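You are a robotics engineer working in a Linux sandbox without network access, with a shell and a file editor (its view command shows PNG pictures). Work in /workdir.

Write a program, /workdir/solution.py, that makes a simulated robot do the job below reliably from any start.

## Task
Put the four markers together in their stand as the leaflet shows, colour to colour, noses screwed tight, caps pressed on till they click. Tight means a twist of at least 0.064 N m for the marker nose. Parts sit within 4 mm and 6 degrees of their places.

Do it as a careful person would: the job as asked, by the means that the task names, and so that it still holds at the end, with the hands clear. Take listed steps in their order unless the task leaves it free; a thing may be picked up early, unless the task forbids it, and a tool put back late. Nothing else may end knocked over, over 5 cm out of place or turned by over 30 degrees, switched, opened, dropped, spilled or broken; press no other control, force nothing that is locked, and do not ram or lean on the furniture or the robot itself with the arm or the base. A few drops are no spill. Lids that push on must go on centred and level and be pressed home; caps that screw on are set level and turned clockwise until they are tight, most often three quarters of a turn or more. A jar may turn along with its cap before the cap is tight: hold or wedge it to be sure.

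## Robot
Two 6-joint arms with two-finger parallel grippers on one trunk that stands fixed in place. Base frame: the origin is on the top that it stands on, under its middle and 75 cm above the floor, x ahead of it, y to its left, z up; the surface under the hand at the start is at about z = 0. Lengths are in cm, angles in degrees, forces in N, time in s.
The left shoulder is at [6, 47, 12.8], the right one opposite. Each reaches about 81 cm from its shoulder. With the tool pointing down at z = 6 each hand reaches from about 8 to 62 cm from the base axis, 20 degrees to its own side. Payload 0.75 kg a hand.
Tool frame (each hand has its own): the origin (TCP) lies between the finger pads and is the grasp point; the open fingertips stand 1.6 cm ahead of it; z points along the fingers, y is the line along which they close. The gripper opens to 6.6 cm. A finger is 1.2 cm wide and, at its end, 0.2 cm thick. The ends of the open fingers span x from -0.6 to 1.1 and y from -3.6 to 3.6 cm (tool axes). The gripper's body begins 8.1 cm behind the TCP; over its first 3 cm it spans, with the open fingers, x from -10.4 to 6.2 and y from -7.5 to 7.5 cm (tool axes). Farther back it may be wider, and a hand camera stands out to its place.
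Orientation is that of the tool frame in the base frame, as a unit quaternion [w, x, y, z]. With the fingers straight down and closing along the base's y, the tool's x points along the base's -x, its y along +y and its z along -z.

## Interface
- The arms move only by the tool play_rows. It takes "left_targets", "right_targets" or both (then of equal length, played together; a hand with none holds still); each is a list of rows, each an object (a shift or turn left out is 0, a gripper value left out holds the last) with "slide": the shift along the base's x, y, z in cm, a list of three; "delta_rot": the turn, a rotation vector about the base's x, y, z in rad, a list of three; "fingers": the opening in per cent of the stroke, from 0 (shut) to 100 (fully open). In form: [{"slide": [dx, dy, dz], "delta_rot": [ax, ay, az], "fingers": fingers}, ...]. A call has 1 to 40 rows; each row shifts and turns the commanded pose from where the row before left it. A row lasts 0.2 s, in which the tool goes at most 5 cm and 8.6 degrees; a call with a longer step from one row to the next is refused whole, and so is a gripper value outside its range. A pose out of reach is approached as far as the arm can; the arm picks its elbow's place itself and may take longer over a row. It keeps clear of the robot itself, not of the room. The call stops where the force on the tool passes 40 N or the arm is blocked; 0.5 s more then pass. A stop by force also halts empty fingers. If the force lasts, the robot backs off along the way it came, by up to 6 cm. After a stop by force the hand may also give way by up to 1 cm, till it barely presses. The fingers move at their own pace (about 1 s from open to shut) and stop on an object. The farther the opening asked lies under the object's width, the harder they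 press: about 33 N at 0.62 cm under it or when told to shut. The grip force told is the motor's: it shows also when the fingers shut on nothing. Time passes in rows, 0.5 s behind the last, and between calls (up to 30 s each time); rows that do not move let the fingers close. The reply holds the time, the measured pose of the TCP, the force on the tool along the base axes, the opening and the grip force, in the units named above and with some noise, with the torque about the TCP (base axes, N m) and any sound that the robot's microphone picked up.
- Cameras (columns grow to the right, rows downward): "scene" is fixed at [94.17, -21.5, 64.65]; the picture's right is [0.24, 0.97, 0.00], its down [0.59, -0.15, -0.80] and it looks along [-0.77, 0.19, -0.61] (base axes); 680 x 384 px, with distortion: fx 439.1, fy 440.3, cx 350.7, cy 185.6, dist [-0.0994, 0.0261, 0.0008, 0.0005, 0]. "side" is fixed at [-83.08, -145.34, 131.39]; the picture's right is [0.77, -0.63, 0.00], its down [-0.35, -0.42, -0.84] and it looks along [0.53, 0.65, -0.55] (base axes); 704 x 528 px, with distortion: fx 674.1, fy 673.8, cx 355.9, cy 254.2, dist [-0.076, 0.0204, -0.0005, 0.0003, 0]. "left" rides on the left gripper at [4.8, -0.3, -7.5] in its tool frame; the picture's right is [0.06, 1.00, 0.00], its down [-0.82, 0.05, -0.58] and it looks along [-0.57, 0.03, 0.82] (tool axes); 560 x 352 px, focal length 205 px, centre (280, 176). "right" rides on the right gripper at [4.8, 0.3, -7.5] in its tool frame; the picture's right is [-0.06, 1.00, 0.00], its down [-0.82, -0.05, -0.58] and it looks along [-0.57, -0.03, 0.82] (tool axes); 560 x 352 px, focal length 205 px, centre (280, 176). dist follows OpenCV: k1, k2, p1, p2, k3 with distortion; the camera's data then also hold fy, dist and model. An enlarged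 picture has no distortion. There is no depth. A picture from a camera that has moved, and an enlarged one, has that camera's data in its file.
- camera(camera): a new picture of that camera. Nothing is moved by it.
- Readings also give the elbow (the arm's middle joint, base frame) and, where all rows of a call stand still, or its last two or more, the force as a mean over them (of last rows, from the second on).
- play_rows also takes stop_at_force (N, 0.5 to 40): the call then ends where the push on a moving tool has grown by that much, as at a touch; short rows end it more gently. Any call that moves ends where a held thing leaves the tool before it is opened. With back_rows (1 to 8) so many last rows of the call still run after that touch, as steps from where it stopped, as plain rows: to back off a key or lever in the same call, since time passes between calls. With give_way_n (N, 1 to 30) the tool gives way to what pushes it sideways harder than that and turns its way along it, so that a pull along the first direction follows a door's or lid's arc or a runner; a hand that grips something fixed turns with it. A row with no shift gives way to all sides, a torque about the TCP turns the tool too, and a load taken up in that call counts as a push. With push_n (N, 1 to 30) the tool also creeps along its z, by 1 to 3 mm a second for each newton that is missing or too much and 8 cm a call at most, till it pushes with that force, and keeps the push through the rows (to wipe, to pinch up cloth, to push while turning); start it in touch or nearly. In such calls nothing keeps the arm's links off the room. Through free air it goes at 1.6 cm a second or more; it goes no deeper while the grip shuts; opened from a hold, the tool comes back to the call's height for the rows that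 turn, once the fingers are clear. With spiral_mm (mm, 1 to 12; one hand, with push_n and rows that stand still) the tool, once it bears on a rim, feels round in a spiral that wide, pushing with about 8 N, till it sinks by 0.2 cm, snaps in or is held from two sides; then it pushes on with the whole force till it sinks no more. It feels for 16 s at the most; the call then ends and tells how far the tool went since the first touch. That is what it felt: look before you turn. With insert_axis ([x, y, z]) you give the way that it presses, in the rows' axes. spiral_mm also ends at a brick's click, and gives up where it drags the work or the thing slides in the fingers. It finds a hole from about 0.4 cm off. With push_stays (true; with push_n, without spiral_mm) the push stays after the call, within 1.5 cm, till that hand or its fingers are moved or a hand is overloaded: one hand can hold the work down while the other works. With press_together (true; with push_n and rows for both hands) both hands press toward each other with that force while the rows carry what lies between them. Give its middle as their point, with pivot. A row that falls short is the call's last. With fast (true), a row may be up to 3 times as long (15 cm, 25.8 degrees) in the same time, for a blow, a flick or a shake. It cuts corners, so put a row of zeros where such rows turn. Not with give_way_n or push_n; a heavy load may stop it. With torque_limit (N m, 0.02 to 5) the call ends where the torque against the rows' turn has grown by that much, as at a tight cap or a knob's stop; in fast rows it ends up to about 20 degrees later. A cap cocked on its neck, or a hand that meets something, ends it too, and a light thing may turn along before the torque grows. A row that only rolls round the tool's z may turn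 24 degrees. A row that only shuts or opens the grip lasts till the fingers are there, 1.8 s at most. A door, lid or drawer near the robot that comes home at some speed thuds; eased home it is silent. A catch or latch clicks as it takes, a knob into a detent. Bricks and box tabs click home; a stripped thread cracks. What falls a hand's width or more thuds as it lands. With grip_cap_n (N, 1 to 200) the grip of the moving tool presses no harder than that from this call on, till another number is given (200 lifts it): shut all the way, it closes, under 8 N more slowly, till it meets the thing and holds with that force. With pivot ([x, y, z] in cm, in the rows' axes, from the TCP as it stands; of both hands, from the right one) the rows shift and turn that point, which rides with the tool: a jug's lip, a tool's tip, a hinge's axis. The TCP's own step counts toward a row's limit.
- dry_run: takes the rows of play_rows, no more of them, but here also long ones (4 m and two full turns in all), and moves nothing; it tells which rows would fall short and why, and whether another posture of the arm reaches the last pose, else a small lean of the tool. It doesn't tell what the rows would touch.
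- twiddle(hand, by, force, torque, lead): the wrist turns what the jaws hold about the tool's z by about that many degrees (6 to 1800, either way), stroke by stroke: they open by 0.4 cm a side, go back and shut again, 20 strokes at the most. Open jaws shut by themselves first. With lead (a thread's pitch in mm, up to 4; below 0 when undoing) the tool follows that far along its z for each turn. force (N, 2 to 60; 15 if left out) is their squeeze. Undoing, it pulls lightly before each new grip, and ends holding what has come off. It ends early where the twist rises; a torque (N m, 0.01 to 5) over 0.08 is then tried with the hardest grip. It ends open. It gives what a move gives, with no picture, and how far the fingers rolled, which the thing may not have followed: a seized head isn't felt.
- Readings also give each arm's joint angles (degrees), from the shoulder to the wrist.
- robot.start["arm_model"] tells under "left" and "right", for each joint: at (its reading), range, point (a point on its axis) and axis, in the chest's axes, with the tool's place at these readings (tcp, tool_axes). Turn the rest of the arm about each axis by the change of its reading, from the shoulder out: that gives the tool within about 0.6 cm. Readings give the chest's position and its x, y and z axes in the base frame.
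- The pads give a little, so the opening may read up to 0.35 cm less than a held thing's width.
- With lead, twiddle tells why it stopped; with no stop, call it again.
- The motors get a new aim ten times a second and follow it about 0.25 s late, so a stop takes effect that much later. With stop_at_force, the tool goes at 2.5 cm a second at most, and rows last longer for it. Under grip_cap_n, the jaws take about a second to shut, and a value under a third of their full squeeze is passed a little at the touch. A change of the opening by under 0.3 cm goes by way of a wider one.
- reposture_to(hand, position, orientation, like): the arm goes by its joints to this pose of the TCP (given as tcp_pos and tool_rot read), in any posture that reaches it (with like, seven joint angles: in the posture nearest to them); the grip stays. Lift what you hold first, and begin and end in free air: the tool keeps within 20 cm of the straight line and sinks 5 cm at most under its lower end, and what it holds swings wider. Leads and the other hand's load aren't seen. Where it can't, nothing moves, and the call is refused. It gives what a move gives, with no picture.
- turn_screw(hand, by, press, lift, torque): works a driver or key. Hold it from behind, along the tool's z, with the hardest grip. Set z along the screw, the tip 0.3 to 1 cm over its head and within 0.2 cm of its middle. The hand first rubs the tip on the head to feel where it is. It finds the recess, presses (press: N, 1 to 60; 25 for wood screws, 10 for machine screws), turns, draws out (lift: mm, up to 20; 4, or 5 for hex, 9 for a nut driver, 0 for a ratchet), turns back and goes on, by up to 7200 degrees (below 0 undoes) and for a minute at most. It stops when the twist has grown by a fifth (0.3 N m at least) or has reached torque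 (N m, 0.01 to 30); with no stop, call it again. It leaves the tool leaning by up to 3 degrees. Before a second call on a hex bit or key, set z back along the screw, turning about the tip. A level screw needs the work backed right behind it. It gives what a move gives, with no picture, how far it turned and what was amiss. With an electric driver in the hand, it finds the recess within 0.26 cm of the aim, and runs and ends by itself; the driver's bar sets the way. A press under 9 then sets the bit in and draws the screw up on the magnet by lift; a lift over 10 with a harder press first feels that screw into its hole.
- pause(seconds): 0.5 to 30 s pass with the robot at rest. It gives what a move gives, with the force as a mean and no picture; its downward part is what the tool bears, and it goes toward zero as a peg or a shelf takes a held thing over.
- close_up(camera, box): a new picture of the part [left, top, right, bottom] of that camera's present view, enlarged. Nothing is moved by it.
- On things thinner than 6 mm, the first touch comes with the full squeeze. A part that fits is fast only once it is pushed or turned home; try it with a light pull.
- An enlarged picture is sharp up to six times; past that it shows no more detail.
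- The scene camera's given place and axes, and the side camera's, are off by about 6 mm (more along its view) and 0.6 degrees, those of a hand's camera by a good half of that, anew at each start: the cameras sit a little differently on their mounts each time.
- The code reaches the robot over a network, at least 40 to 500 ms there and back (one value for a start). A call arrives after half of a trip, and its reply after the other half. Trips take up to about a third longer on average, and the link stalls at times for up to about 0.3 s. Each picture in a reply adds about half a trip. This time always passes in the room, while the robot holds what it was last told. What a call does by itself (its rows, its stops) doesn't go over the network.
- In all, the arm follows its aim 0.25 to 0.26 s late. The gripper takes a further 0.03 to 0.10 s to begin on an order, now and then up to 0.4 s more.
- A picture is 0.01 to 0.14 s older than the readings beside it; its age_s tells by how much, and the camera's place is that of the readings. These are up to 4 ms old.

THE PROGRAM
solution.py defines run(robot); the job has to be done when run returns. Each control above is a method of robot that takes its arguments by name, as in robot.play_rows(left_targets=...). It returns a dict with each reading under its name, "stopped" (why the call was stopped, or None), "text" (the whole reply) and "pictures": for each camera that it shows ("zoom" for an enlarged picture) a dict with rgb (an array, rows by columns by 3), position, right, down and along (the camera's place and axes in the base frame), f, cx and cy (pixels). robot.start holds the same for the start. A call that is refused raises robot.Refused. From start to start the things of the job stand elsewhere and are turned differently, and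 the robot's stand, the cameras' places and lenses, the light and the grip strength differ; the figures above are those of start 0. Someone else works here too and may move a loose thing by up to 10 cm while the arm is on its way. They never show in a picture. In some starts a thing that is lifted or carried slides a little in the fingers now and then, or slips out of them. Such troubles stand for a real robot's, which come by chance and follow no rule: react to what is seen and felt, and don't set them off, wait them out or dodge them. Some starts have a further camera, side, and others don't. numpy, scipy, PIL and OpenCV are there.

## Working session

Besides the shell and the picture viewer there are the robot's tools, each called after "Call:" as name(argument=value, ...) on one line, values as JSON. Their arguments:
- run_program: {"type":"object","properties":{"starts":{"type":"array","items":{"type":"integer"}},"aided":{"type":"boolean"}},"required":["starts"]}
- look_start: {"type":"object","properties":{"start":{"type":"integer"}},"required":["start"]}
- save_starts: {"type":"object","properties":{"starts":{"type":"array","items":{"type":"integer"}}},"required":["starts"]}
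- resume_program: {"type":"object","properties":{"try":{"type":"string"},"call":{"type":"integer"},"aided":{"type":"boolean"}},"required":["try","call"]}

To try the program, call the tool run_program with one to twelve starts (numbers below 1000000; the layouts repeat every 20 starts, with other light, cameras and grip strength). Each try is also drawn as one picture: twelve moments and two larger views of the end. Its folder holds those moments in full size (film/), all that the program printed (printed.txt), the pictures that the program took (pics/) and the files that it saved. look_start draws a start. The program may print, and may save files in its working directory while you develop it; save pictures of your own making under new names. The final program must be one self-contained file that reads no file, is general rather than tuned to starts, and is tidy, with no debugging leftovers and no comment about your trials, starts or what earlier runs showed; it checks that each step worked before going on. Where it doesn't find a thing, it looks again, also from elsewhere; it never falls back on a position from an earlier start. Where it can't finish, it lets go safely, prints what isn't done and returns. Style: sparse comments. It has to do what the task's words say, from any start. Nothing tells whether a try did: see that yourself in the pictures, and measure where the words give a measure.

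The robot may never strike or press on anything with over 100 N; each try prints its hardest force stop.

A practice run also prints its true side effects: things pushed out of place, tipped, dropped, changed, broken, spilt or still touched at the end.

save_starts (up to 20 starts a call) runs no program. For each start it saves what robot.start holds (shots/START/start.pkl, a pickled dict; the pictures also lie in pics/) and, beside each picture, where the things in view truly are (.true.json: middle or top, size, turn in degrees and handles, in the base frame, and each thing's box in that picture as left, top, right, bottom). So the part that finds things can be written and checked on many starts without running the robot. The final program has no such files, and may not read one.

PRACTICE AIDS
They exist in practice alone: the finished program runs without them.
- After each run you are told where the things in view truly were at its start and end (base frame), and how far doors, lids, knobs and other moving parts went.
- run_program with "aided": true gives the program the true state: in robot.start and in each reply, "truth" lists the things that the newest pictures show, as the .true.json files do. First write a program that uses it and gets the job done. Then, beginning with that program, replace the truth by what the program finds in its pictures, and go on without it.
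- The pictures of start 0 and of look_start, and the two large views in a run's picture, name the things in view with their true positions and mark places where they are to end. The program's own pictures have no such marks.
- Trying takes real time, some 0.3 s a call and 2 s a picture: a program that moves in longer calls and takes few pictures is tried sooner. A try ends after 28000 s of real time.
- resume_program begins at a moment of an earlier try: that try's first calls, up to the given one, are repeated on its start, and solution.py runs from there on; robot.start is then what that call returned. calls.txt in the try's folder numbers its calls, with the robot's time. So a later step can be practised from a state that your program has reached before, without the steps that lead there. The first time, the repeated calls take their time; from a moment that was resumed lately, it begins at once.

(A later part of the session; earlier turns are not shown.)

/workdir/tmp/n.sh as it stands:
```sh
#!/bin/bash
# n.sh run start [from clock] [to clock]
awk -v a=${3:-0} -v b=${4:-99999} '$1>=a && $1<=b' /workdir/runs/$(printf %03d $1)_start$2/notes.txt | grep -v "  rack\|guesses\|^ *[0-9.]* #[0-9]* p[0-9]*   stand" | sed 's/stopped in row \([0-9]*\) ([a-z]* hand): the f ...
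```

```bash
cd /workdir/tmp; ./n.sh 28 509 1290 1600 | cut -c1-170 | head -120
```

```text
1290.9 #774 p142 enter [-0.86 -0.56 -4.47] None [1.8, 1.1, 0.0]
1293.3 #775 p142 enter [-0.24 -0.67 -1.13] None [0.5, -0.8, 1.9]
1295.2 #776 p142 enter [-0.94 -1.58 -0.85] None [-0.2, -1.0, 5.7]
1296.4 #779 p144 align [0.58 0.99 0.53 0. ] agree 0.96 slid [ 0.09 0.01 -0.17] tilt [-0.49 1.92] miss [ 0.31 -0.17 0.11] tool [ 0.03 -0.06 -0.05]
1304.8 #785 p146 align [0.64 0.97 0.43 0.47] agree 0.94 slid [-0.09 -0.04 0.2 ] tilt [-0.39 -0.41] miss [-0.1 0.18 1.68] tool [-0.1 -0.24 -0. ]
1309.8 #789 p146 over [ 0.18 0.12 -2.22]
1311.6 #790 p146 enter [-0.23 -0.56 -2.07] STOP6 [1.0, 0.5, 3.0]
1313.3 #791 p146 enter [-0.07 -0.29 -2.29] STOP5 [0.1, -0.4, 0.4]
1315.3 #792 p146 enter [-0.3 -0.49 -2.28] None [0.3, -0.2, 1.0]
1316.5 #795 p148 align [0.66 0.89 0.81 0. ] agree 0.92 slid [ 0.03 -0.04 -0.11] tilt [-0.29 -0.53] miss [-0.02 0.05 0.13] tool [-0.17 -0.2 -0.09]
1322.3 #800 p150 align [0.59 0.98 0.55 0.17] agree 0.93 slid [ 0.1 -0.04 -0.29] tilt [-0.27 -0.56] miss [0.08 0.27 1.32] tool [-0.01 0.23 -0.1 ]
1327.0 #804 p150 over [-0.11 0.51 -2.2 ]
1328.5 #805 p150 over [-0.37 1.32 -1.28]
1329.9 #806 p150 over [-0.63 1.39 -1.58]
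1335.5 #812 p150 over [-0.15 0.15 -4.62]
1338.0 #813 p150 enter [ 0.05 0.4 -1.37] None [0.7, -0.2, 2.6]
1339.8 #814 p150 enter [ 0.07 -1.13 -1.11] None [0.1, -1.1, 6.7]
1341.8 #815 p150 enter [-0.16 -2.6 -0.96] STOP6 [0.9, 0.3, 0.7]
1343.0 #818 p152 align [0.59 0.94 0.76 0. ] agree 0.89 slid [ 0.07 0.12 -0.05] tilt [0.42 1.81] miss [-0.1 -0.16 0.15] tool [-0.01 -0.04 0.01]
1356.3 #824 p154 align [0.53 0.99 0.52 0.32] agree 0.95 slid [-0.01 -0.05 -0.02] tilt [ 0.52 -0.68] miss [-0.01 -0.18 1.31] tool [-0.12 0.19 0.02]
1361.5 #828 p156 align [0.51 1. 0.39 0.19] agree 0.98 slid [-0.2 -0.01 0.38] tilt [-0.08 -3.16] miss [0.09 0.08 1.94] tool [-0.2 0.07 0.02]
1367.2 #833 p156 over [-1.12 0.78 -4.71]
1368.6 #834 p156 over [-0.94 1.41 -2.91]
1370.1 #835 p156 over [-0.72 1.7 -3.01]
1371.5 #836 p156 over [-1.1 1.67 -3.22]
1377.1 #842 p156 over [-0.33 0.2 -7.77]
1380.3 #843 p156 enter [-0.22 -0.41 -3.03] STOP11 [1.0, -0.4, 0.7]
1382.3 #844 p156 enter [-0.53 -0.37 -3.18] None [0.3, -0.5, 0.9]
1384.2 #845 p156 enter [-1.36 -1.08 -2.54] STOP6 [2.2, 1.6, 2.3]
1385.5 #848 p158 align [0.53 0.96 0.71 0. ] agree 0.99 slid [-0.12 -0.07 0.23] tilt [-1.93 -4.79] miss [0.01 0.38 0.22] tool [-0.31 -0.02 -0.07]
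1392.9 #854 p160 align [0.67 0.98 0.49 0.21] agree 0.99 slid [ 0.19 0.02 -0.32] tilt [ 0.23 -3.46] miss [ 0.02 -0.45 1.51] tool [-0.37 0.33 -0.08]
1395.5 #857 p162 align [0.54 0.97 0.46 0.26] agree 0.99 slid [ 0.07 -0.02 -0.13] tilt [-0.52 0.91] miss [ 0.19 -0.44 1.5 ] tool [-0.19 0.08 -0.09]
1402.0 #862 p164 align [0.57 1. 0.41 0.6 ] agree 0.98 slid [-0.01 0.1 -0.02] tilt [0.38 2.99] miss [ 0.2 -0.27 1.66] tool [-0.1 0.03 0.06]
1407.8 #867 p164 over [-1.93 0.79 -3.05]
1409.2 #868 p164 over [-1.26 1.36 -2.11]
1410.6 #869 p164 over [-0.9 2.12 -2.4 ]
1412.1 #870 p164 over [-1.24 1.95 -3.82]
1417.7 #876 p164 over [ 0.11 -1.53 -7.52]
1423.4 #882 p164 over [ 1.04 -0.36 -2.48]
1425.7 #883 p164 enter [-0.91 -1.02 -2.14] STOP7 [1.5, 1.5, -0.5]
1427.7 #884 p164 enter [-1.34 -1.19 -2.16] None [1.2, 0.2, 2.4]
1429.7 #885 p164 enter [-2.84 -2.16 -2.22] None [-0.2, -0.5, 6.6]
1431.0 #888 p166 align [0.54 0.97 0.47 0. ] agree 0.95 slid [-0.11 -0.06 0.07] tilt [-0.35 0.76] miss [0.36 0.18 0.11] tool [ 0.01 -0.07 -0.13]
1440.5 #895 p168 align [0.64 0.9 0.45 0.29] agree 0.98 slid [ 0.02 -0.02 0.01] tilt [-0.76 -0.55] miss [ 0.21 -0.27 1.46] tool [-0.17 -0.22 -0.06]
1443.8 #897 p168 over [-2.2 2.1 -3.78]
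1445.2 #898 p168 over [-2.08 1.85 -3.1 ]
1446.7 #899 p168 over [-1.97 1.15 -3.62]
1448.1 #900 p168 over [-1.56 1.01 -3.95]
1453.7 #906 p168 over [-0.55 0.49 -5.5 ]
1456.1 #907 p168 enter [ 0.06 0.83 -3.64] None [5.2, -0.3, 3.3]
1458.7 #908 p168 enter [-0.73 -0.23 -1.36] STOP8 [1.2, 0.3, 0.2]
1460.5 #909 p168 enter [-1.7 -0.57 -2.01] None [0.0, -0.2, 1.6]
1461.8 #912 p170 align [0.5 0.94 0.69 0. ] agree 0.94 slid [-0.01 0.07 -0.11] tilt [-0.81 -1.16] miss [ 0.12 -0.05 0.13] tool [-0.18 -0.06 -0.11]
1469.7 #918 p172 align [0.56 0.92 0.41 0.51] agree 0.97 slid [ 0.08 0.05 -0.12] tilt [ 0.8 -0.26] miss [ 0.16 -0.02 1.55] tool [-0.14 0.12 -0.06]
1474.6 #922 p172 over [-1.65 1.28 -1.77]
1476.1 #923 p172 over [-0.87 2.1 -1.4 ]
1477.5 #924 p172 over [-0.9 2.09 -1.48]
1478.9 #925 p172 over [-1.42 1.78 -2.87]
1484.7 #931 p172 over [ 0.17 0.19 -9.02]
1487.7 #932 p172 enter [ 0.11 0.65 -2.06] None [4.1, -0.3, 1.6]
1490.0 #933 p172 enter [-0.67 -0.63 -1.51] STOP7 [0.9, 1.0, 0.9]
1491.8 #934 p172 enter [-1.95 -1.06 -1.65] None [-0.5, -0.5, 2.4]
1493.1 #937 p174 align [0.51 0.93 0.59 0. ] agree 0.93 slid [ 0.03 -0.02 -0.27] tilt [-1.59 -1.91] miss [ 0.25 -0.28 0.14] tool [ 0.01 0.09 -0.11]
1495.7 #938 p174 TROUBLE the black nose does not go in
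1497.7 #940 p174 put down black nose [28. -6. 1.07] [-0.95 0. -0.31]
1513.3 #944 p174 sink short 1.35 STOP3 False [-0.6, -0.5, 2.3]
1514.4 #945 p174 ! ['heard: thud'] None
1514.4 #945 p174 let go [ 0. -0.01 -0. ]
1565.0 #977 p187 stand [32.38 6.84 3.7 ] -174.42256880212398 0.9910096818810512
1565.0 #977 p187 stock [50.37 8.14 0.7 ] [array([34.8, 25.6, 0. ]), array([ 34.8, -21.2, 0. ])] [] [('black barrel', [42.3, 7.2, 5.5]), ('red barrel', [35.7, 6.6, 5.5]), 
1565.0 #977 p187 pick black nose [ 52.06 -22.59 3. ] right lean 40 spin 345
1578.2 #979 p188 sight black nose [ 0.9 -0.6 -0.59] [-0. -0. 1.] share 0.48 agree 0.93 [0.48 0.47 0.47 0.46 0.46 0.46 0.46 0.28 0.17 0.46]
1584.7 #982 p188 at grip [-0.03 0.2 -0.35]
1585.9 #983 p188 TROUBLE the fingers did not close on the black nose
```

```bash
cd /workdir/tmp; ./n.sh 28 509 556 1291 | grep -n "black nose" | cut -c1-170; ./n.sh 28 509 1215 1291 | cut -c1-170 | head -60
```

```text
81:1204.3 #720 p130 pick black nose [ 46.88 -11.44 1.07] right lean 110 spin 345
82:1210.0 #722 p131 sight black nose [ 0.22 -0.17 0.16] [ 0.57 0.76 -0.31] share 0.74 agree 0.99 [0.7 0.7 0.7 0.43 0.74 0.37 0.7 0.41 0.32 0.71]
84:1218.4 #727 p131 put down black nose [28. -6. 1.07] [ 0.95 0. -0.31]
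87:1232.7 #733 p131 pick black nose [28. -6. 1.07] right lean 66 spin 0
88:1235.3 #735 p132 sight black nose [-0.11 0.03 0.07] [ 0.95 -0.08 -0.3 ] share 0.83 agree 0.96 [0.83 0.82 0.82 0.8 0.83 0.82 0.62 0.83 0.82 0.83]
90:1243.7 #740 p132 insert black nose [42.31 7.2 10.25] spin 90
1215.9 #725 p131 at grip [ 0.05 0.09 -0.13]
1218.4 #727 p131 put down black nose [28. -6. 1.07] [ 0.95 0. -0.31]
1230.2 #731 p131 sink short 0.36 STOP2 False [-0.4, -0.6, 2.6]
1231.2 #732 p131 let go [0. 0.01 0.01]
1232.7 #733 p131 pick black nose [28. -6. 1.07] right lean 66 spin 0
1235.3 #735 p132 sight black nose [-0.11 0.03 0.07] [ 0.95 -0.08 -0.3 ] share 0.83 agree 0.96 [0.83 0.82 0.82 0.8 0.83 0.82 0.62 0.83 0.82 0.83]
1241.4 #738 p132 at grip [0.08 0.02 0.07]
1243.7 #740 p132 insert black nose [42.31 7.2 10.25] spin 90
1254.5 #745 p134 align [0.67 1. 0.8 0.65] agree 0.98 slid [-0.04 0.06 -0.03] tilt [ 2.15 -0.33] miss [-0.08 -0.18 5.35] tool [-0.03 -0.17 -0.15]
1261.0 #750 p136 align [0.58 1. 0.75 0.66] agree 0.96 slid [ 0.03 0. -0.04] tilt [-0.04 -0.01] miss [-0.14 0.09 1.53] tool [-0.21 -0.01 -0.03]
1265.9 #754 p138 align [0.59 0.99 0.64 0.54] agree 0.99 slid [ 0.05 0.02 -0.07] tilt [0.52 1.17] miss [-0.15 0.02 1.58] tool [-0.2 -0.05 -0.03]
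1270.4 #758 p138 over [ 0.13 -0.07 -3.29]
1272.7 #759 p138 enter [-1.59 -1.19 -3.01] STOP8 [-1.0, -1.0, 2.9]
1274.7 #760 p138 enter [-1.62 -0.7 -3.18] None [0.4, 0.9, 1.0]
1276.9 #761 p138 enter [-1.51 -0.82 -2.84] STOP7 [-0.7, 0.2, 3.3]
1278.1 #764 p140 align [0.57 0.97 0.5 0. ] agree 0.97 slid [ 0.05 0.01 -0.13] tilt [0.29 3.66] miss [ 0.3 -0.15 0.29] tool [ 0.12 -0.12 -0.01]
1282.3 #768 p142 align [0.64 0.97 0.62 0.45] agree 0.98 slid [-0.07 -0.01 0.14] tilt [ 0.1 -1.42] miss [-0.05 0.06 1.26] tool [-0.22 -0.08 -0.11]
1286.0 #771 p142 over [-0.16 0.56 -0.95]
1287.4 #772 p142 over [-0.12 0.82 -1.03]
1288.9 #773 p142 over [-0.28 -0.06 -3.01]
1290.9 #774 p142 enter [-0.86 -0.56 -4.47] None [1.8, 1.1, 0.0]
```

```bash
cd /workdir; cat src/b_things.py
```

```text
# ---------------------------------------------------------------- things

class Box:
    def __init__(self, middle, R, half):
        self.middle, self.R, self.half = np.array(middle, float), R, np.array(half, float)

    def distance(self, P):
        d = np.abs((P - self.middle) @ self.R) - self.half
        return np.linalg.norm(np.maximum(d, 0), axis=-1) + np.minimum(d.max(-1), 0)

    def blocks(self, eye, P, grow=-0.05):
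        """Whether the thing, grown by grow, lies between the eye and each point."""
        a, d = (P - self.middle) @ self.R, (eye - P) @ self.R + 1e-9
        t0, t1 = (-self.half - grow - a) / d, (self.half + grow - a) / d
        return np.maximum(np.minimum(t0, t1).max(1), 0) < np.minimum(np.maximum(t0, t1).min(1), 1)


class Balls:
    def __init__(self, balls):
        self.at, self.r = balls[:, :3], balls[:, 3]

    def distance(self, P):
        square = (P * P).sum(-1)[..., None] - 2 * P @ self.at.T + (self.at ** 2).sum(1)
        return (np.sqrt(np.maximum(square, 0)) - self.r).min(-1)

    def blocks(self, eye, P, grow=0.15):
        to = self.at - eye
        along = unit(P - eye) @ to.T
        near = (to * to).sum(1) - along ** 2 < (self.r + grow) ** 2
        return (near & (along > 0) & (along < np.linalg.norm(P - eye, axis=1)[:, None] + 0.5 * self.r)).any(1)


class Solid:
    """A solid of revolution with its foot at o and its axis along the third column of R."""

    def __init__(self, profile, foot, axis=UP):
        self.h, self.r = np.array(profile, float).T
        self.length, self.radius = self.h[-1], self.r.max()
        self.put(foot, axis)

    def put(self, foot, axis=UP):
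        self.o, self.R = np.array(foot, float), frame_along(axis)
        return self

    def moved(self, foot, axis=UP):
        return copy.copy(self).put(foot, axis)

    def raised(self, by):
        return self.moved(self.o + UP * by, self.axis)

    def out_of(self, p, R):
        """The solid in base axes, if it is given in the frame at p with axes R."""
        return self.moved(p + R @ self.o, R @ self.axis)

    def into(self, p, R):
        return self.moved((self.o - p) @ R, self.axis @ R)

    @property
    def axis(self):
        return self.R[:, 2]

    @property
    def middle(self):
        return self.at(self.length / 2)

    def at(self, h):
        return self.o + np.multiply.outer(h, self.axis)

    def distance(self, P):
        a = (P - self.o) @ self.R
        out = np.hypot(a[..., 0], a[..., 1]) - np.interp(a[..., 2], self.h, self.r)
        past = np.abs(a[..., 2] - self.length / 2) - self.length / 2
        return np.hypot(np.maximum(out, 0), np.maximum(past, 0)) + np.minimum(np.maximum(out, past), 0)

    def blocks(self, eye, P, grow=0.06):
        a, d = (P - self.o) @ self.R, unit(eye - P) @ self.R
        flat = np.maximum((d[:, :2] ** 2).sum(1), 1e-6)
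        nearest = -(a[:, :2] * d[:, :2]).sum(1) / flat
        half = np.sqrt(np.maximum((self.radius + grow) ** 2 - ((a[:, :2] + nearest[:, None] * d[:, :2]) ** 2).sum(1), 0) / flat)
        rate = np.where(np.abs(d[:, 2]) < 1e-4, 1e-4, d[:, 2])
        ends = np.sort([(-grow - a[:, 2]) / rate, (self.length + grow - a[:, 2]) / rate], 0)
        t0 = np.maximum(np.maximum(nearest - half, ends[0]), 0)
        t1 = np.minimum(np.minimum(nearest + half, ends[1]), np.linalg.norm(eye - P, axis=1))
        hit = t1 > t0
        t = t0[hit, None] + (t1 - t0)[hit, None] * np.linspace(0.03, 0.97, 9)
        X = a[hit, None] + t[..., None] * d[hit, None]
        hit[hit] = (np.hypot(X[..., 0], X[..., 1]) < np.interp(X[..., 2], self.h, self.r) + grow).any(1)
        return hit


# For each kind: the profile as (height, radius) from the foot up, the circles that show as edges, the white stretches,
# how plain its colour is, the height of its foot over the stand's top when fitted, the heights to grip it at, and its tilt and
# the height of its foot's middle when it lies.
SHAPES = {
    "barrel": dict(profile=[(0, 1.05), (0.08, 1.12), (7.9, 1.12), (7.92, 1.15), (8.6, 1.15), (8.62, 0.98), (9.5, 0.98)],
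                   circles=[(0.02, 1.1), (1.11, 1.12), (3.94, 1.12), (7.92, 1.15), (9.5, 0.98), (9.5, 0.79)],
                   white=[(1.11, 3.94), (7.92, 9.5)], plain=0.25, seat=-2.95, grips=(6.6, 7.6), lying=(90, 1.135)),
    "cartridge": dict(profile=[(0, 0.61), (0.04, 0.65), (10.3, 0.65), (10.6, 0.42)],
                      circles=[(0.02, 0.64), (9.38, 0.65), (10.6, 0.42)],
                      white=[(9.38, 10.6)], plain=0.5, seat=-2.6, grips=(8.9, 8.0), lying=(90, 0.65)),
    "nose": dict(profile=[(0, 1.28), (2.45, 1.28), (2.65, 1.1), (2.66, 0.85), (3.7, 0.85), (5.1, 0.45), (5.12, 0.3),
                          (5.5, 0.28), (6.0, 0.12)],
                 circles=[(0, 1.28), (2.5, 1.25)], white=[], plain=0.8, seat=5.72, grips=(1.7,), lying=(108, 2.0)),
    "cap": dict(profile=[(0, 1.18), (3.85, 1.18), (4.0, 1.03)],
                circles=[(0, 1.18), (3.92, 1.12)], white=[], plain=0.8, seat=8.45, grips=(2.4,), lying=(90, 1.18)),
}


class Part(Solid):
    def __init__(self, kind, colour, foot=(0, 0, 0), axis=UP):
        self.kind, self.colour, self.shape = kind, colour, SHAPES[kind]
        super().__init__(self.shape["profile"], foot, axis)

    def __str__(self):
        return "%s %s" % (self.colour, self.kind)

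    @property
    def key(self):
        return self.kind, self.colour

    @property
    def tall(self):
        return self.kind in KINDS[:2]

    @property
    def upright(self):
        return self.axis[2] > 0.9

    @property
    def askew(self):
        return self.axis[2] < np.cos(4 * DEG)

    def reversed(self):
        return self.moved(self.at(self.length), -self.axis)

    def standing(self, xy, floor=0.0):
        return self.moved([xy[0], xy[1], floor])

    def lying(self, xy, yaw, floor=0.0):
        """The part on its side, with its middle over xy and its top toward yaw."""
        tilt, height = self.shape["lying"]
        axis = level(yaw) * np.sin(tilt * DEG) + UP * np.cos(tilt * DEG)
        return self.moved([*(xy[:2] - axis[:2] * self.length / 2), floor + height], axis)

    def outline(self, eye, gap=0.16):
        """Edge points seen from the eye, their tangents, outward directions and the expected step in brightness outward."""
        seen = (eye - self.o) @ self.R
        far, toward = norm(seen[:2]), heading(seen)
        P, T, N = [], [], []
        for h0, r0, h1, r1 in zip(self.h, self.r, self.h[1:], self.r[1:]):
            slope = (r1 - r0) / (h1 - h0)
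            c = (r0 + slope * (seen[2] - h0)) / max(far, 1e-6)
            if h1 - h0 < 0.25 or abs(c) >= 0.98:
                continue
            t = np.linspace(0, 1, int((h1 - h0) / gap) + 3)[1:-1, None]
            for a in toward + np.arccos(c) * np.array([-1, 1]):
                P.append((r0 + t * (r1 - r0)) * level(a) + (h0 + t * (h1 - h0)) * UP)
                T.append(np.tile(unit(slope * level(a) + UP), (len(t), 1)))
                N.append(np.tile(level(a), (len(t), 1)))
        for h, r in self.shape["circles"]:
            out = circle(int(2 * np.pi * r / gap))
            P.append(r * out + h * UP)
            T.append(np.cross(UP, out))
            N.append(out)
        P, T, N = self.o + np.vstack(P) @ self.R.T, np.vstack(T) @ self.R.T, np.vstack(N) @ self.R.T
        keep = ~self.blocks(eye, P, -0.03)
        return P[keep], T[keep], N[keep], np.zeros(keep.sum())

    def skin(self, gap):
        """Patches of the coloured surface in the part's own axes: their middles, and their normals times their areas."""
        if gap in self.shape:
            return self.shape[gap]
        h, r = np.r_[0, self.h, self.length], np.r_[0, self.r, 0]
        P, A = [], []
        for h0, r0, h1, r1 in zip(h, r, h[1:], r[1:]):
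            n = int(np.hypot(h1 - h0, r1 - r0) / gap + 0.7)
            for t in (np.arange(n) + 0.5) / max(n, 1):
                height, radius = h0 + t * (h1 - h0), r0 + t * (r1 - r0)
                if not any(low < height <= high for low, high in self.shape["white"]):
                    out = circle(int(2 * np.pi * radius / gap) + 3) @ rot_z(2.4 * len(P))
                    P.append(radius * out + height * UP)
                    A.append(((h1 - h0) * out - (r1 - r0) * UP) * 2 * np.pi * radius / (n * len(out)))
        return self.shape.setdefault(gap, (np.vstack(P), np.vstack(A)))

    def hull(self, grow=0.0):
        return self.o + np.vstack([(r + grow) * circle(12) + (h + grow * np.sign(h - 1)) * UP
                                   for h, r in zip(self.h, self.r)]) @ self.R.T


def rectangle(middle, R, half, gap=0.5):
    """Points on the rim of a rectangle in the xy plane of R, and the outward directions there."""
    P, N = [], []
    for k, s in itertools.product((0, 1), (-1, 1)):
        along = np.linspace(-0.95, 0.95, int(2 * half[1 - k] / gap))[:, None] * half[1 - k] * R[:, 1 - k]
        P.append(middle + s * half[k] * R[:, k] + along)
        N.append(np.tile(s * R[:, k], (len(along), 1)))
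    return np.vstack(P), np.vstack(N)


class Easel(Box):
    """The leaflet, an A3 sheet that leans back; o is the middle of its lower edge."""

    def __init__(self, xy, yaw, width=42.0):
        self.o, self.R = np.array([xy[0], xy[1], 0.7]), rot_z(yaw) @ rot_y(-62 * DEG)
        self.half = np.array([15.3, width / 2, 1.0])

    @property
    def middle(self):
        return self.o + self.R @ [14.4, 0, -1]

    def outline(self, eye):
        P, N = rectangle(self.o + 14.85 * self.R[:, 0], self.R, (14.85, 21))
        return P, np.cross(self.R[:, 2], N), N, -np.ones(len(P))


class Board(Box):
    """A wooden plate with two rails on it (the rack) or eight pegs."""
    TOP, SIZE = 0.8, (24.0, 14.0)

    def __init__(self, xy, yaw, rails):
        super().__init__([xy[0], xy[1], 0], rot_z(yaw), [self.SIZE[0] / 2, self.SIZE[1] / 2, self.TOP])
        self.rails = rails
        self.slots = self.middle + np.array([[(x, y, self.TOP) for x in (-8.7, -2.9, 2.9, 8.7)] for y in (-3.5, 3.5)]) @ self.R.T
        if rails:
            self.fittings = [Box(row.mean(0), self.R, [11, 2, 2]) for row in self.slots]
        else:
            self.fittings = [Balls(np.c_[self.slots.reshape(-1, 3) + 0.2 * UP, np.full(8, 0.75)])]


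class Stand(Box):
    TOP, PITCH, ASIDE, RING = 3.7, 6.6, 0.6, 2.17

    def __init__(self, xy, yaw):
        self.o, self.R = np.array([xy[0], xy[1], self.TOP]), rot_z(yaw)
        self.half = np.array([13.5, 4.0, self.TOP / 2])
        self.colours = []

    @property
    def middle(self):
        return self.o - UP * self.TOP / 2

    def socket(self, i):
        return self.o + self.R @ [(i - 1.5) * self.PITCH, self.ASIDE, 0]

    def rings(self, r, n):
        return np.array([self.socket(i) + r * circle(n) for i in range(4)])

    def outline(self, eye):
        rim, out = rectangle(self.o, self.R, self.half)
        P, N = np.vstack([*self.rings(self.RING, 40), rim]), np.vstack([circle(40)] * 4 + [out])
        return P, np.cross(UP, N), N, np.r_[np.ones(160), np.zeros(len(rim))]


# The lamp post and the arms' feet; and the end of the table beyond the work area, which is left alone.
FIXTURES = [Solid([(0, 6), (5, 6), (11, 4)], (0, 0, 0)), Solid([(0, 2.6), (80, 2.6)], (0, 0, 7), (-0.45, 0, 1))]
FIXTURES += [Solid([(0, 12.5), (6, 12.5), (10, 9), (16, 9)], (6, y, 0)) for y in (-47, 47)]
TABLE_END = Box([45, 71, 0], np.eye(3), [28, 27, 13])
```

```bash
cd /workdir; cat src/h_room.py | sed -n 1,125p; cat tmp/lg.py | head -80
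```

```text
# ---------------------------------------------------------------- moving about the room

class Room:
    def __init__(self, robot):
        self.robot = robot
        self.arms = {side: Arm(robot, side) for side in SIDES}
        self.random = np.random.default_rng(0)
        self.stand = None
        self.parts = {}                         # by kind and colour: every part that is not in a hand
        self.easel = Easel([45, 0], 0, 90)
        self.boards = []
        self.keep_out = []                      # space to stay clear of, beyond the known things

    def partner(self, arm):
        return self.arms[SIDES[arm.side == "left"]]

    def things(self, skip=()):
        every = FIXTURES + self.keep_out + [TABLE_END, self.easel, self.stand] + list(self.parts.values())
        every += [thing for board in self.boards for thing in [board] + board.fittings]
        return [thing for thing in every if thing is not None and thing not in skip]

    @staticmethod
    def gaps(arm, path, opening, things, load=None):
        """For each of the joint readings and each ball of the arm: its distance to the table and the things."""
        balls = np.array([arm.balls(q, opening, load) for q in path])
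        room = balls[..., 2]
        for thing in things:
            room = np.minimum(room, thing.distance(balls[..., :3]))
        return room - balls[..., 3]

    def clearance(self, *where):
        return self.gaps(*where).min(1)

    def route(self, arm, goal, opening, margin):
        """Joint readings to pass on the way to the goal, or None."""
        things = self.things() + [self.partner(arm).body()]
        start = arm.q
        ends = self.clearance(arm, [start, goal], opening, things, arm.load)
        if ends[1] < 0:
            return None
        places = [arm.pose(q)[0] for q in (start, goal)]

        def free(a, b):
            path = np.linspace(a, b, int(np.abs((b - a) * [70, 70, 55, 25, 25, 12]).sum() / 3.5) + 2)
            for some in (path[len(path) // 2:][:1], path[2::5], path):
                at = np.array([arm.chain.forward(q + arm.cal[:6])[0] for q in some]).reshape(-1, 3)
                need = [min(end - 0.2, 0.7 * end) + 0.2 * np.maximum(np.linalg.norm(at - place, axis=1) - 1, 0)
                        for end, place in zip(ends, places)]
                if len(some) and np.any(self.clearance(arm, some, opening, things, arm.load) < np.minimum(np.min(need, 0), margin)):
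                    return False
            return True

        def raised(q, by):
            p, R = arm.pose(q)
            ups = arm.solve(p + UP * by, R), arm.solve(*arm.pose(q - np.array([0, by / arm.reach(p), 0, 0, 0, 0])), margin=0)
            return next((up for up in ups if up is not None and np.abs(up - q).max() < 1), q)

        for up, down in sorted(itertools.product((0, 5, 10, 17), repeat=2), key=sum):
            path = [start] + [raised(start, up)] * (up > 0) + [raised(goal, down)] * (down > 0) + [goal]
            if all(free(a, b) for a, b in zip(path, path[1:])):
                return path[1:]

        # Two trees of free paths grow from the ends until they meet.
        trees = [[[q]] + [[q, up] for up in (raised(q, 5), raised(q, 11)) if free(q, up)] for q in (start, goal)]
        for k in range(150):
            q = start + (goal - start) * np.clip(self.random.uniform(-0.5, 1.5, 6), 0, 1)
            q = q + self.random.normal([0, -8, 0, 0, 0, 0], np.array([12, 12, 15, 12, 15, 5]) * (1 + k / 100)) * DEG
            if arm.solve(*arm.pose(q)) is None or self.clearance(arm, [q], opening, things, arm.load)[0] < margin:
                continue
            ways = [next((way for way in sorted(tree, key=lambda way: len(way) + norm(way[-1] - q))[:3] if free(way[-1], q)), None)
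                    for tree in trees]
            if all(ways):
                return ways[0][1:] + [q] + ways[1][::-1]
            for tree, way in zip(trees, ways):
                tree += [way + [q]] if way else []
        return None

    def move(self, arm, goal, opening=None, margin=2.5):
        """Takes the arm to the joint readings; False if there is no free way."""
        for _ in range(2):
            path = self.route(arm, goal, max(arm.width, opening or 0), margin)
            if path is None or arm.follow([q for via in path for q in (via, via)], fingers=opening):
                return path is not None
            if arm.stopped != "out of reach":
                break
        raise Trouble("the %s arm was stopped: %s" % (arm.side, arm.stopped))

    def go(self, arm, goal, opening=None, ask_way=True):
        """The same, but it sends the other arm home if that is in the way."""
        if goal is None:
            raise Trouble("the %s arm cannot reach that pose" % arm.side)
        if self.move(arm, goal, opening):
            return
        if ask_way:
            self.park(self.partner(arm), ask_way=False)
            self.go(arm, goal, opening, ask_way=False)
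        elif not self.move(arm, goal, opening, margin=1.2):
            raise Trouble("no free way for the %s arm" % arm.side)

    def park(self, arm, ask_way=True):
        s = arm.chain.sign
        self.go(arm, arm.solve([25, -46 * s, 27], attitude(20 * DEG * s, 10 * DEG)), None if arm.load else 6.6, ask_way)

    def make_room(self, arm, path):
        """Sends the other arm home if it is near these joint readings."""
        other = self.partner(arm)
        balls = np.vstack([arm.balls(q, arm.width) for q in path])
        if (other.body().distance(balls[:, :3]) - balls[:, 3]).min() < 1:
            self.park(other)

    def look(self, camera, at=None, span=None):
        """A picture; with at, one enlarged to show about span cm around that point."""
        arm, start = self.arms.get(camera), self.robot.start["pictures"][camera]
        if at is not None:
            C, R = arm.camera_pose(arm.q) if arm else (np.array(start["position"]), camera_axes(start))
            seen = (at - C) @ R
            size = np.array(start["rgb"].shape[1::-1])
            half = size / 2 * np.clip(start["f"] * span / max(seen[2], 1) / size[1], 1 / 6, 1)
            if half[0] < 0.45 * size[0]:
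                middle = np.clip(seen[:2] / max(seen[2], 1) * start["f"] + [start["cx"], start["cy"]], half, size - half)
                reply = self.robot.close_up(camera=camera, box=[int(v) for v in np.r_[middle - half, middle + half]])
                return View(reply["pictures"]["zoom"], self.arms, camera)
        return View(self.robot.camera(camera=camera)["pictures"][camera], self.arms, camera)
from dev import *
def load(run):
    f='/workdir/tmp/log.pkl' if run=='tmp' else glob.glob('/workdir/runs/%03d_start%s/log.pkl'%(int(run.split(':')[0]),run.split(':')[1]))[0]
    return pickle.load(open(f,'rb'))
def state(start,e):
    j=Job(Stub(start));setarms(j,e)
    if e['stand']: j.stand=Stand(*e['stand'][:2]);j.stand.colours=e['stand'][2]
    j.parts={p[:2]:Part(*p) for p in e['parts']};j.fitted=set(e['fitted']);j.easel=Easel(*e['easel']);j.boards=[Board(*b) for b in e['boards']]
    j.tables=e['tables'];j.backdrop=e['backdrop'];return j
def view(j,e):
    old={k:(a.q,a.width,a.load,a.cal) for k,a in j.arms.items()};setarms(j,e);v=View(unpack(e),j.arms,e['cam'])
    for k,a in j.arms.items(): a.q,a.width,a.load,a.cal=old[k]
    return v
def show(start,log,i,scale=1,raw=False,gain=1.0):
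    e=log[i];j=state(start,e);v=view(j,e);B=[]
    if 'fit' in e and not raw:
        v.C,v.R,parts,st=e['fit'];B=[Part(*p) for p in parts]+([Stand(*st)] if st else [])
    im=draw(v,B,scale,gain=gain);cv2.putText(im,'%d %s'%(i,e['cam']),(4,16),0,.55,(0,128,255),2);return im
def tile(ims,cols=3,name='/workdir/tmp/m.png'):
    h=max(i.shape[0] for i in ims);w=max(i.shape[1] for i in ims);ims=[cv2.copyMakeBorder(i,0,h-i.shape[0],0,w-i.shape[1],0) for i in ims]
    cols=min(cols,len(ims));ims+=[0*ims[0]]*(-len(ims)%cols);cv2.imwrite(name,np.vstack([np.hstack(ims[k:k+cols]) for k in range(0,len(ims),cols)]))
if __name__=='__main__':
    a=sys.argv[1:];raw='raw' in a;sc=2 if 'x2' in a else 1;g=2. if 'g2' in a else 1.;a=[x for x in a if x not in('raw','x2','g2')];ims=[]
    for x in a:
        if ':' in x or x=='tmp': start,log=load(x)
        else: ims.append(show(start,log,int(x),sc,raw,g))
    tile(ims,3 if sc==1 else 2)
```

```bash
cd /workdir; cat src/e_fit.py
```

```text
# ---------------------------------------------------------------- fitting outlines to pictures

def stiffness(shift, turn, frame=np.eye(3), lever=np.zeros(3)):
    """Information matrix of a pose from its spreads (cm, degrees) along the axes of frame, at lever from its origin."""
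    W = np.zeros((6, 6))
    W[:3, :3] = frame @ np.diag(np.broadcast_to(shift, 3) ** -2.0) @ frame.T
    W[3:, 3:] = frame @ np.diag((np.broadcast_to(turn, 3) * DEG) ** -2.0) @ frame.T
    M = np.eye(6)
    M[:3, 3:] = np.cross(np.eye(3), lever).T
    return M.T @ W @ M


ON_TABLE = stiffness([1, 1, 1e-3], [1e-3, 1e-3, 2])


def find_edges(view, uv, normal, step, reach):
    """Offsets along the normals to the likeliest edges, their strengths and the sign of their step in brightness."""
    s = np.arange(-reach - 1.5, reach + 1.6, 0.5)
    side = normal[:, ::-1] * [1, -1]
    line = uv[:, None] + s[None, :, None] * normal[:, None]
    v = sum(view.sample(line + k * side[:, None]) for k in (-1, 0, 1)) / 3
    d = v[:, 2:] - v[:, :-2]
    grey = d.mean(-1)
    g = np.sqrt(grey ** 2 + 3 * ((d - grey[..., None]) ** 2).mean(-1))
    dark = v.min(-1)
    wrong = step[:, None] * (dark[:, 2:] - dark[:, :-2]) < 0
    s = s[1:-1]
    peak = np.zeros(g.shape, bool)
    peak[:, 1:-1] = (g[:, 1:-1] >= g[:, :-2]) & (g[:, 1:-1] >= g[:, 2:])
    score = np.sqrt(g) * np.exp(-0.5 * (s / (0.8 * reach)) ** 2) * peak * ~wrong
    i, j = np.arange(len(uv)), np.clip(score.argmax(1), 1, len(s) - 2)
    a, b, c = g[i, j - 1], g[i, j], g[i, j + 1]
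    offset = s[j] + np.clip(0.25 * (a - c) / np.minimum(a - 2 * b + c, -1e-6), -0.25, 0.25)
    return offset, np.where(score[i, j] > 0, b, 0), np.sign(grey[i, j])


def refine(views, bodies, reaches, others=(), shifts=()):
    """Fits cameras and bodies, each given as (thing, stiffness or None to hold it), to the edges in the views.

    The search starts with the cameras moved by the shifts.
    Returns the share of each body's outline that was matched, its count of points and the information matrix."""
    things = [(b, W, "o") for b, W in bodies] + [(v, W, "C") for v, W in views]
    n = 6 * len(things) + len(views)
    prior = np.eye(n) * 1e12
    for k, (_, W, _) in enumerate(things):
        if W is not None:
            prior[6 * k:6 * k + 6, 6 * k:6 * k + 6] = W
    prior[-len(views):, -len(views):] = np.eye(len(views)) / 0.2 ** 2
    moved = np.zeros(n)
    for k, shift in enumerate(shifts, len(bodies)):
        things[k][0].C, moved[6 * k:6 * k + 3] = things[k][0].C + shift, shift
    screens = [b for b, _ in bodies] + list(others)
    for reach in reaches:
        A, y, strength, owner = [np.zeros((0, n))], [np.zeros(0)], [np.zeros(0)], [np.zeros(0, int)]
        for j, (view, _) in enumerate(views):
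            for k, (body, _) in enumerate(bodies):
                outline = body.outline(view.C)
                keep = view.sees(outline[0], [s for s in screens if s is not body])
                if not keep.any():
                    continue
                P, T, N, step = (a[keep] for a in outline)
                uv = view.project(P)
                D = np.stack([view.project(P + 1e-3 * e) - uv for e in np.eye(3)], -1) / 1e-3
                normal = unit(np.einsum("nij,nj->ni", D, T))[:, ::-1] * [1, -1]
                normal *= np.where(np.einsum("ni,nij,nj->n", normal, D, N) < 0, -1, 1)[:, None]
                offset, g, sign = find_edges(view, uv, normal, step, reach)
                G = np.einsum("ni,nij->nj", normal, D)
                J = np.zeros((len(P), n))
                c = 6 * (len(bodies) + j)
                J[:, 6 * k:6 * k + 6] = np.hstack([G, np.cross(P - body.o, G)])
                J[:, c:c + 6] = -np.hstack([G, np.cross(P - view.C, G)])
                J[:, j - len(views)] = sign
                A.append(J)
                y.append(offset - sign * moved[j - len(views)])
                strength.append(g)
                owner.append(np.full(len(P), k))
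        A, y, strength, owner = np.vstack(A), np.concatenate(y), np.concatenate(strength), np.concatenate(owner)
        trust = np.clip(strength / 6 - 0.2, 0, 1) / (0.25 * reach) ** 2
        x = np.zeros(n)
        for scale in (0.6, 0.4, 0.25, 0.2, 0.2):
            w = trust / (1 + ((y - A @ x) / (scale * reach)) ** 2) ** 2
            H = A.T @ (A * w[:, None])
            x = np.linalg.solve(H + prior, A.T @ (w * y) - prior @ moved)
        moved += x
        for k, (thing, W, name) in enumerate(things):
            if W is not None:
                setattr(thing, name, getattr(thing, name) + x[6 * k:6 * k + 3])
                thing.R = rot(x[6 * k + 3:6 * k + 6]) @ thing.R
    good = (np.abs(y - A @ x) < 0.4 * reaches[-1]) & (strength > 2.5)
    counts = [int((owner == k).sum()) for k in range(len(bodies))]
    return [float(good[owner == k].sum() / max(c, 1)) for k, c in enumerate(counts)], counts, H


def table_grid(step, z=0.0, low=(0, -54), high=(72, 50)):
    x, y = np.meshgrid(np.arange(low[0], high[0], step), np.arange(low[1], high[1], step))
    return np.stack([x, y, np.full(x.shape, z)], -1)


def shifted(image, by):
    return cv2.warpAffine(image, np.float32([[1, 0, -by[0]], [0, 1, -by[1]]]), image.shape[::-1])


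def find_stand(view, things=()):
    """The stand by its row of four rings, or None."""
    step = 0.25
    grid = table_grid(step, Stand.TOP, high=(62, 40))
    seen = view.sees(grid.reshape(-1, 3), things).reshape(grid.shape[:2]).astype(np.float32)
    light = np.log(view.sample(view.project(grid), view.img.min(-1)) + 10)
    ring = np.zeros_like(light)
    for d in circle(16) / step:
        rise = np.clip(shifted(light, 2.65 * d) - shifted(light, 1.8 * d), -0.25, 0.25) / 0.25
        ring += rise * shifted(seen, 2.65 * d) * shifted(seen, 1.8 * d) / 16
    best = 0.5, None, None
    for yaw in np.arange(0, np.pi, 1.5 * DEG):
        four = np.array([shifted(ring, (i - 1.5) * Stand.PITCH * level(yaw) / step) for i in range(4)])
        row = 0.7 * four.min(0) + 0.3 * four.mean(0)
        if row.max() > best[0]:
            best = row.max(), grid.reshape(-1, 3)[row.argmax()], yaw
    if best[1] is None:
        return None
    stands = [Stand(best[1] - Stand.ASIDE * level(yaw + np.pi / 2), yaw) for yaw in (best[2], best[2] + np.pi)]
    scale = view.f[0] / norm(view.C - best[1])
    shares = [refine([(view, None)], [(s, stiffness([0.15, 0.15, 1e-3], [1e-3, 1e-3, 1]))],
                     [max(2, 0.3 * scale)] * 3, things)[0][0] for s in stands]
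    return stands[int(np.argmax(shares))]


def ring_contrast(view, P):
    """For each set of points on the stand's rings and just outside them, how much lighter the latter are."""
    uv = view.project(P)
    ring, top = np.swapaxes(view.sample(uv, view.img.min(-1)), 0, 1)
    seen = view.inside(uv).all(1) & ((ring > 0.3 * np.percentile(ring, 75)) | (ring < top))
    return (np.clip((top - ring) / (ring + top + 20), -0.2, 0.2) * seen).sum(1)


def ring_shift(view, stand, things):
    """The camera's shift across its view that brings the stand's rings to where they show."""
    P = np.array([stand.rings(r, 24).reshape(-1, 3) for r in (1.9, 2.45)])
    P = P[:, view.sees(P[0], things) & view.sees(P[1], things)]
    if P.shape[1] < 12:
        return np.zeros(3)
    shifts = np.array(list(itertools.product(np.arange(-1.5, 1.6, 0.15), repeat=2))) @ view.R[:, :2].T
    return shifts[np.argmax(ring_contrast(view, P - shifts[:, None, None]) - 0.03 * P.shape[1] * np.linalg.norm(shifts, axis=1))]


def sight_stand(view, stand, spread, things=()):
    """Finds the camera's pose against the stand; returns it with its information matrix, or None."""
    view = copy.copy(view)
    grid = np.arange(-spread, spread + 0.1, 1.0)
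    turns = np.array(list(itertools.product(grid, grid, grid[::2] / 2))) * DEG
    P = np.array([stand.rings(1.8, 16), stand.rings(2.65, 16)]).reshape(2, -1, 3) - view.C
    contrast = ring_contrast(view, view.C + np.array([P @ rot(turn) for turn in turns]))
    view.R = rot(turns[np.argmax(contrast - 3 * np.linalg.norm(turns, axis=1))]) @ view.R
    share, count, H = refine([(view, stiffness(1.5, 4))], [(stand, None)], (6, 5, 4, 3, 2, 2, 2), things)
    if share[0] < 0.6 or share[0] * count[0] < 100:
        return None
    H = H[6:, 6:]
    H = H[:6, :6] - np.outer(H[:6, 6], H[:6, 6]) / (H[6, 6] + 25)
    cover = np.linalg.inv(H + stiffness(3, 8)) + np.diag([0.015] * 3 + [0.04 * DEG] * 3) ** 2
    return view, (view.C - stand.o) @ stand.R, stand.R.T @ view.R, np.linalg.inv(np.linalg.cholesky(cover))


def calibrate(arms, stand, sightings):
    """Sets the joint offsets, camera mounts and stand's pose that best explain the sightings; returns the sightings that agree."""
    spread = np.r_[np.array([2, 2, 2, 4, 3, 2]) * DEG, [0.3] * 3, [0.35 * DEG] * 3, np.array([0.01, 0.4, 0.4, 0.4, 0.6, 0.01]) * DEG]
    spread = np.r_[spread, spread, 3, 3, 5 * DEG]
    centre = np.r_[np.zeros(36), stand.o[:2], heading(stand.R[:, 0])]

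    def miss(x, sighting):
        view, C, R, root = sighting
        k = 18 * SIDES.index(view.camera)
        at, axes = view.arm.camera_pose(view.q, x[k:k + 18])
        turn = rot_z(x[38])
        return root @ np.r_[turn @ C + [x[36], x[37], stand.TOP] - at, rotvec(turn @ R @ axes.T)]

    def fit(kept):
        x = np.r_[arms["left"].cal, arms["right"].cal, centre[36:]]
        for scale in (1e3, 30, 10, 4, 4):
            H, b = np.diag(spread ** -2.0), (centre - x) / spread ** 2
            for sighting in kept:
                r = miss(x, sighting)
                J = np.zeros((6, 39))
                k = 18 * SIDES.index(sighting[0].camera)
                for i in list(range(k, k + 18)) + [36, 37, 38]:
                    J[:, i] = (miss(x + 1e-5 * np.eye(39)[i], sighting) - r) / 1e-5
                w = 1 / (1 + (norm(r) / scale) ** 2)
                H, b = H + w * J.T @ J, b - w * J.T @ r
            x = x + np.linalg.solve(H, b)
        return x, np.array([norm(miss(x, sighting)) for sighting in kept]), kept

    x, misses, kept = fit(sightings)
    while np.any(misses > 6):
        note("  calibration", misses.round(1))  #D
        trials = [fit(kept[:k] + kept[k + 1:]) for k in np.flatnonzero(misses > 6)]
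        x, misses, kept = min(trials, key=lambda trial: trial[1].sum())
    arms["left"].cal, arms["right"].cal = x[:18], x[18:36]
    stand.o, stand.R = np.array([x[36], x[37], stand.TOP]), rot_z(x[38])
    note("calibration", misses.round(1), stand.o)  #D
    return kept
```

```bash
cd /workdir/tmp; timeout 100 python3 lg.py 28:509 137 139 143 147 141 145 x2 g2
```

```text
(no output)
```

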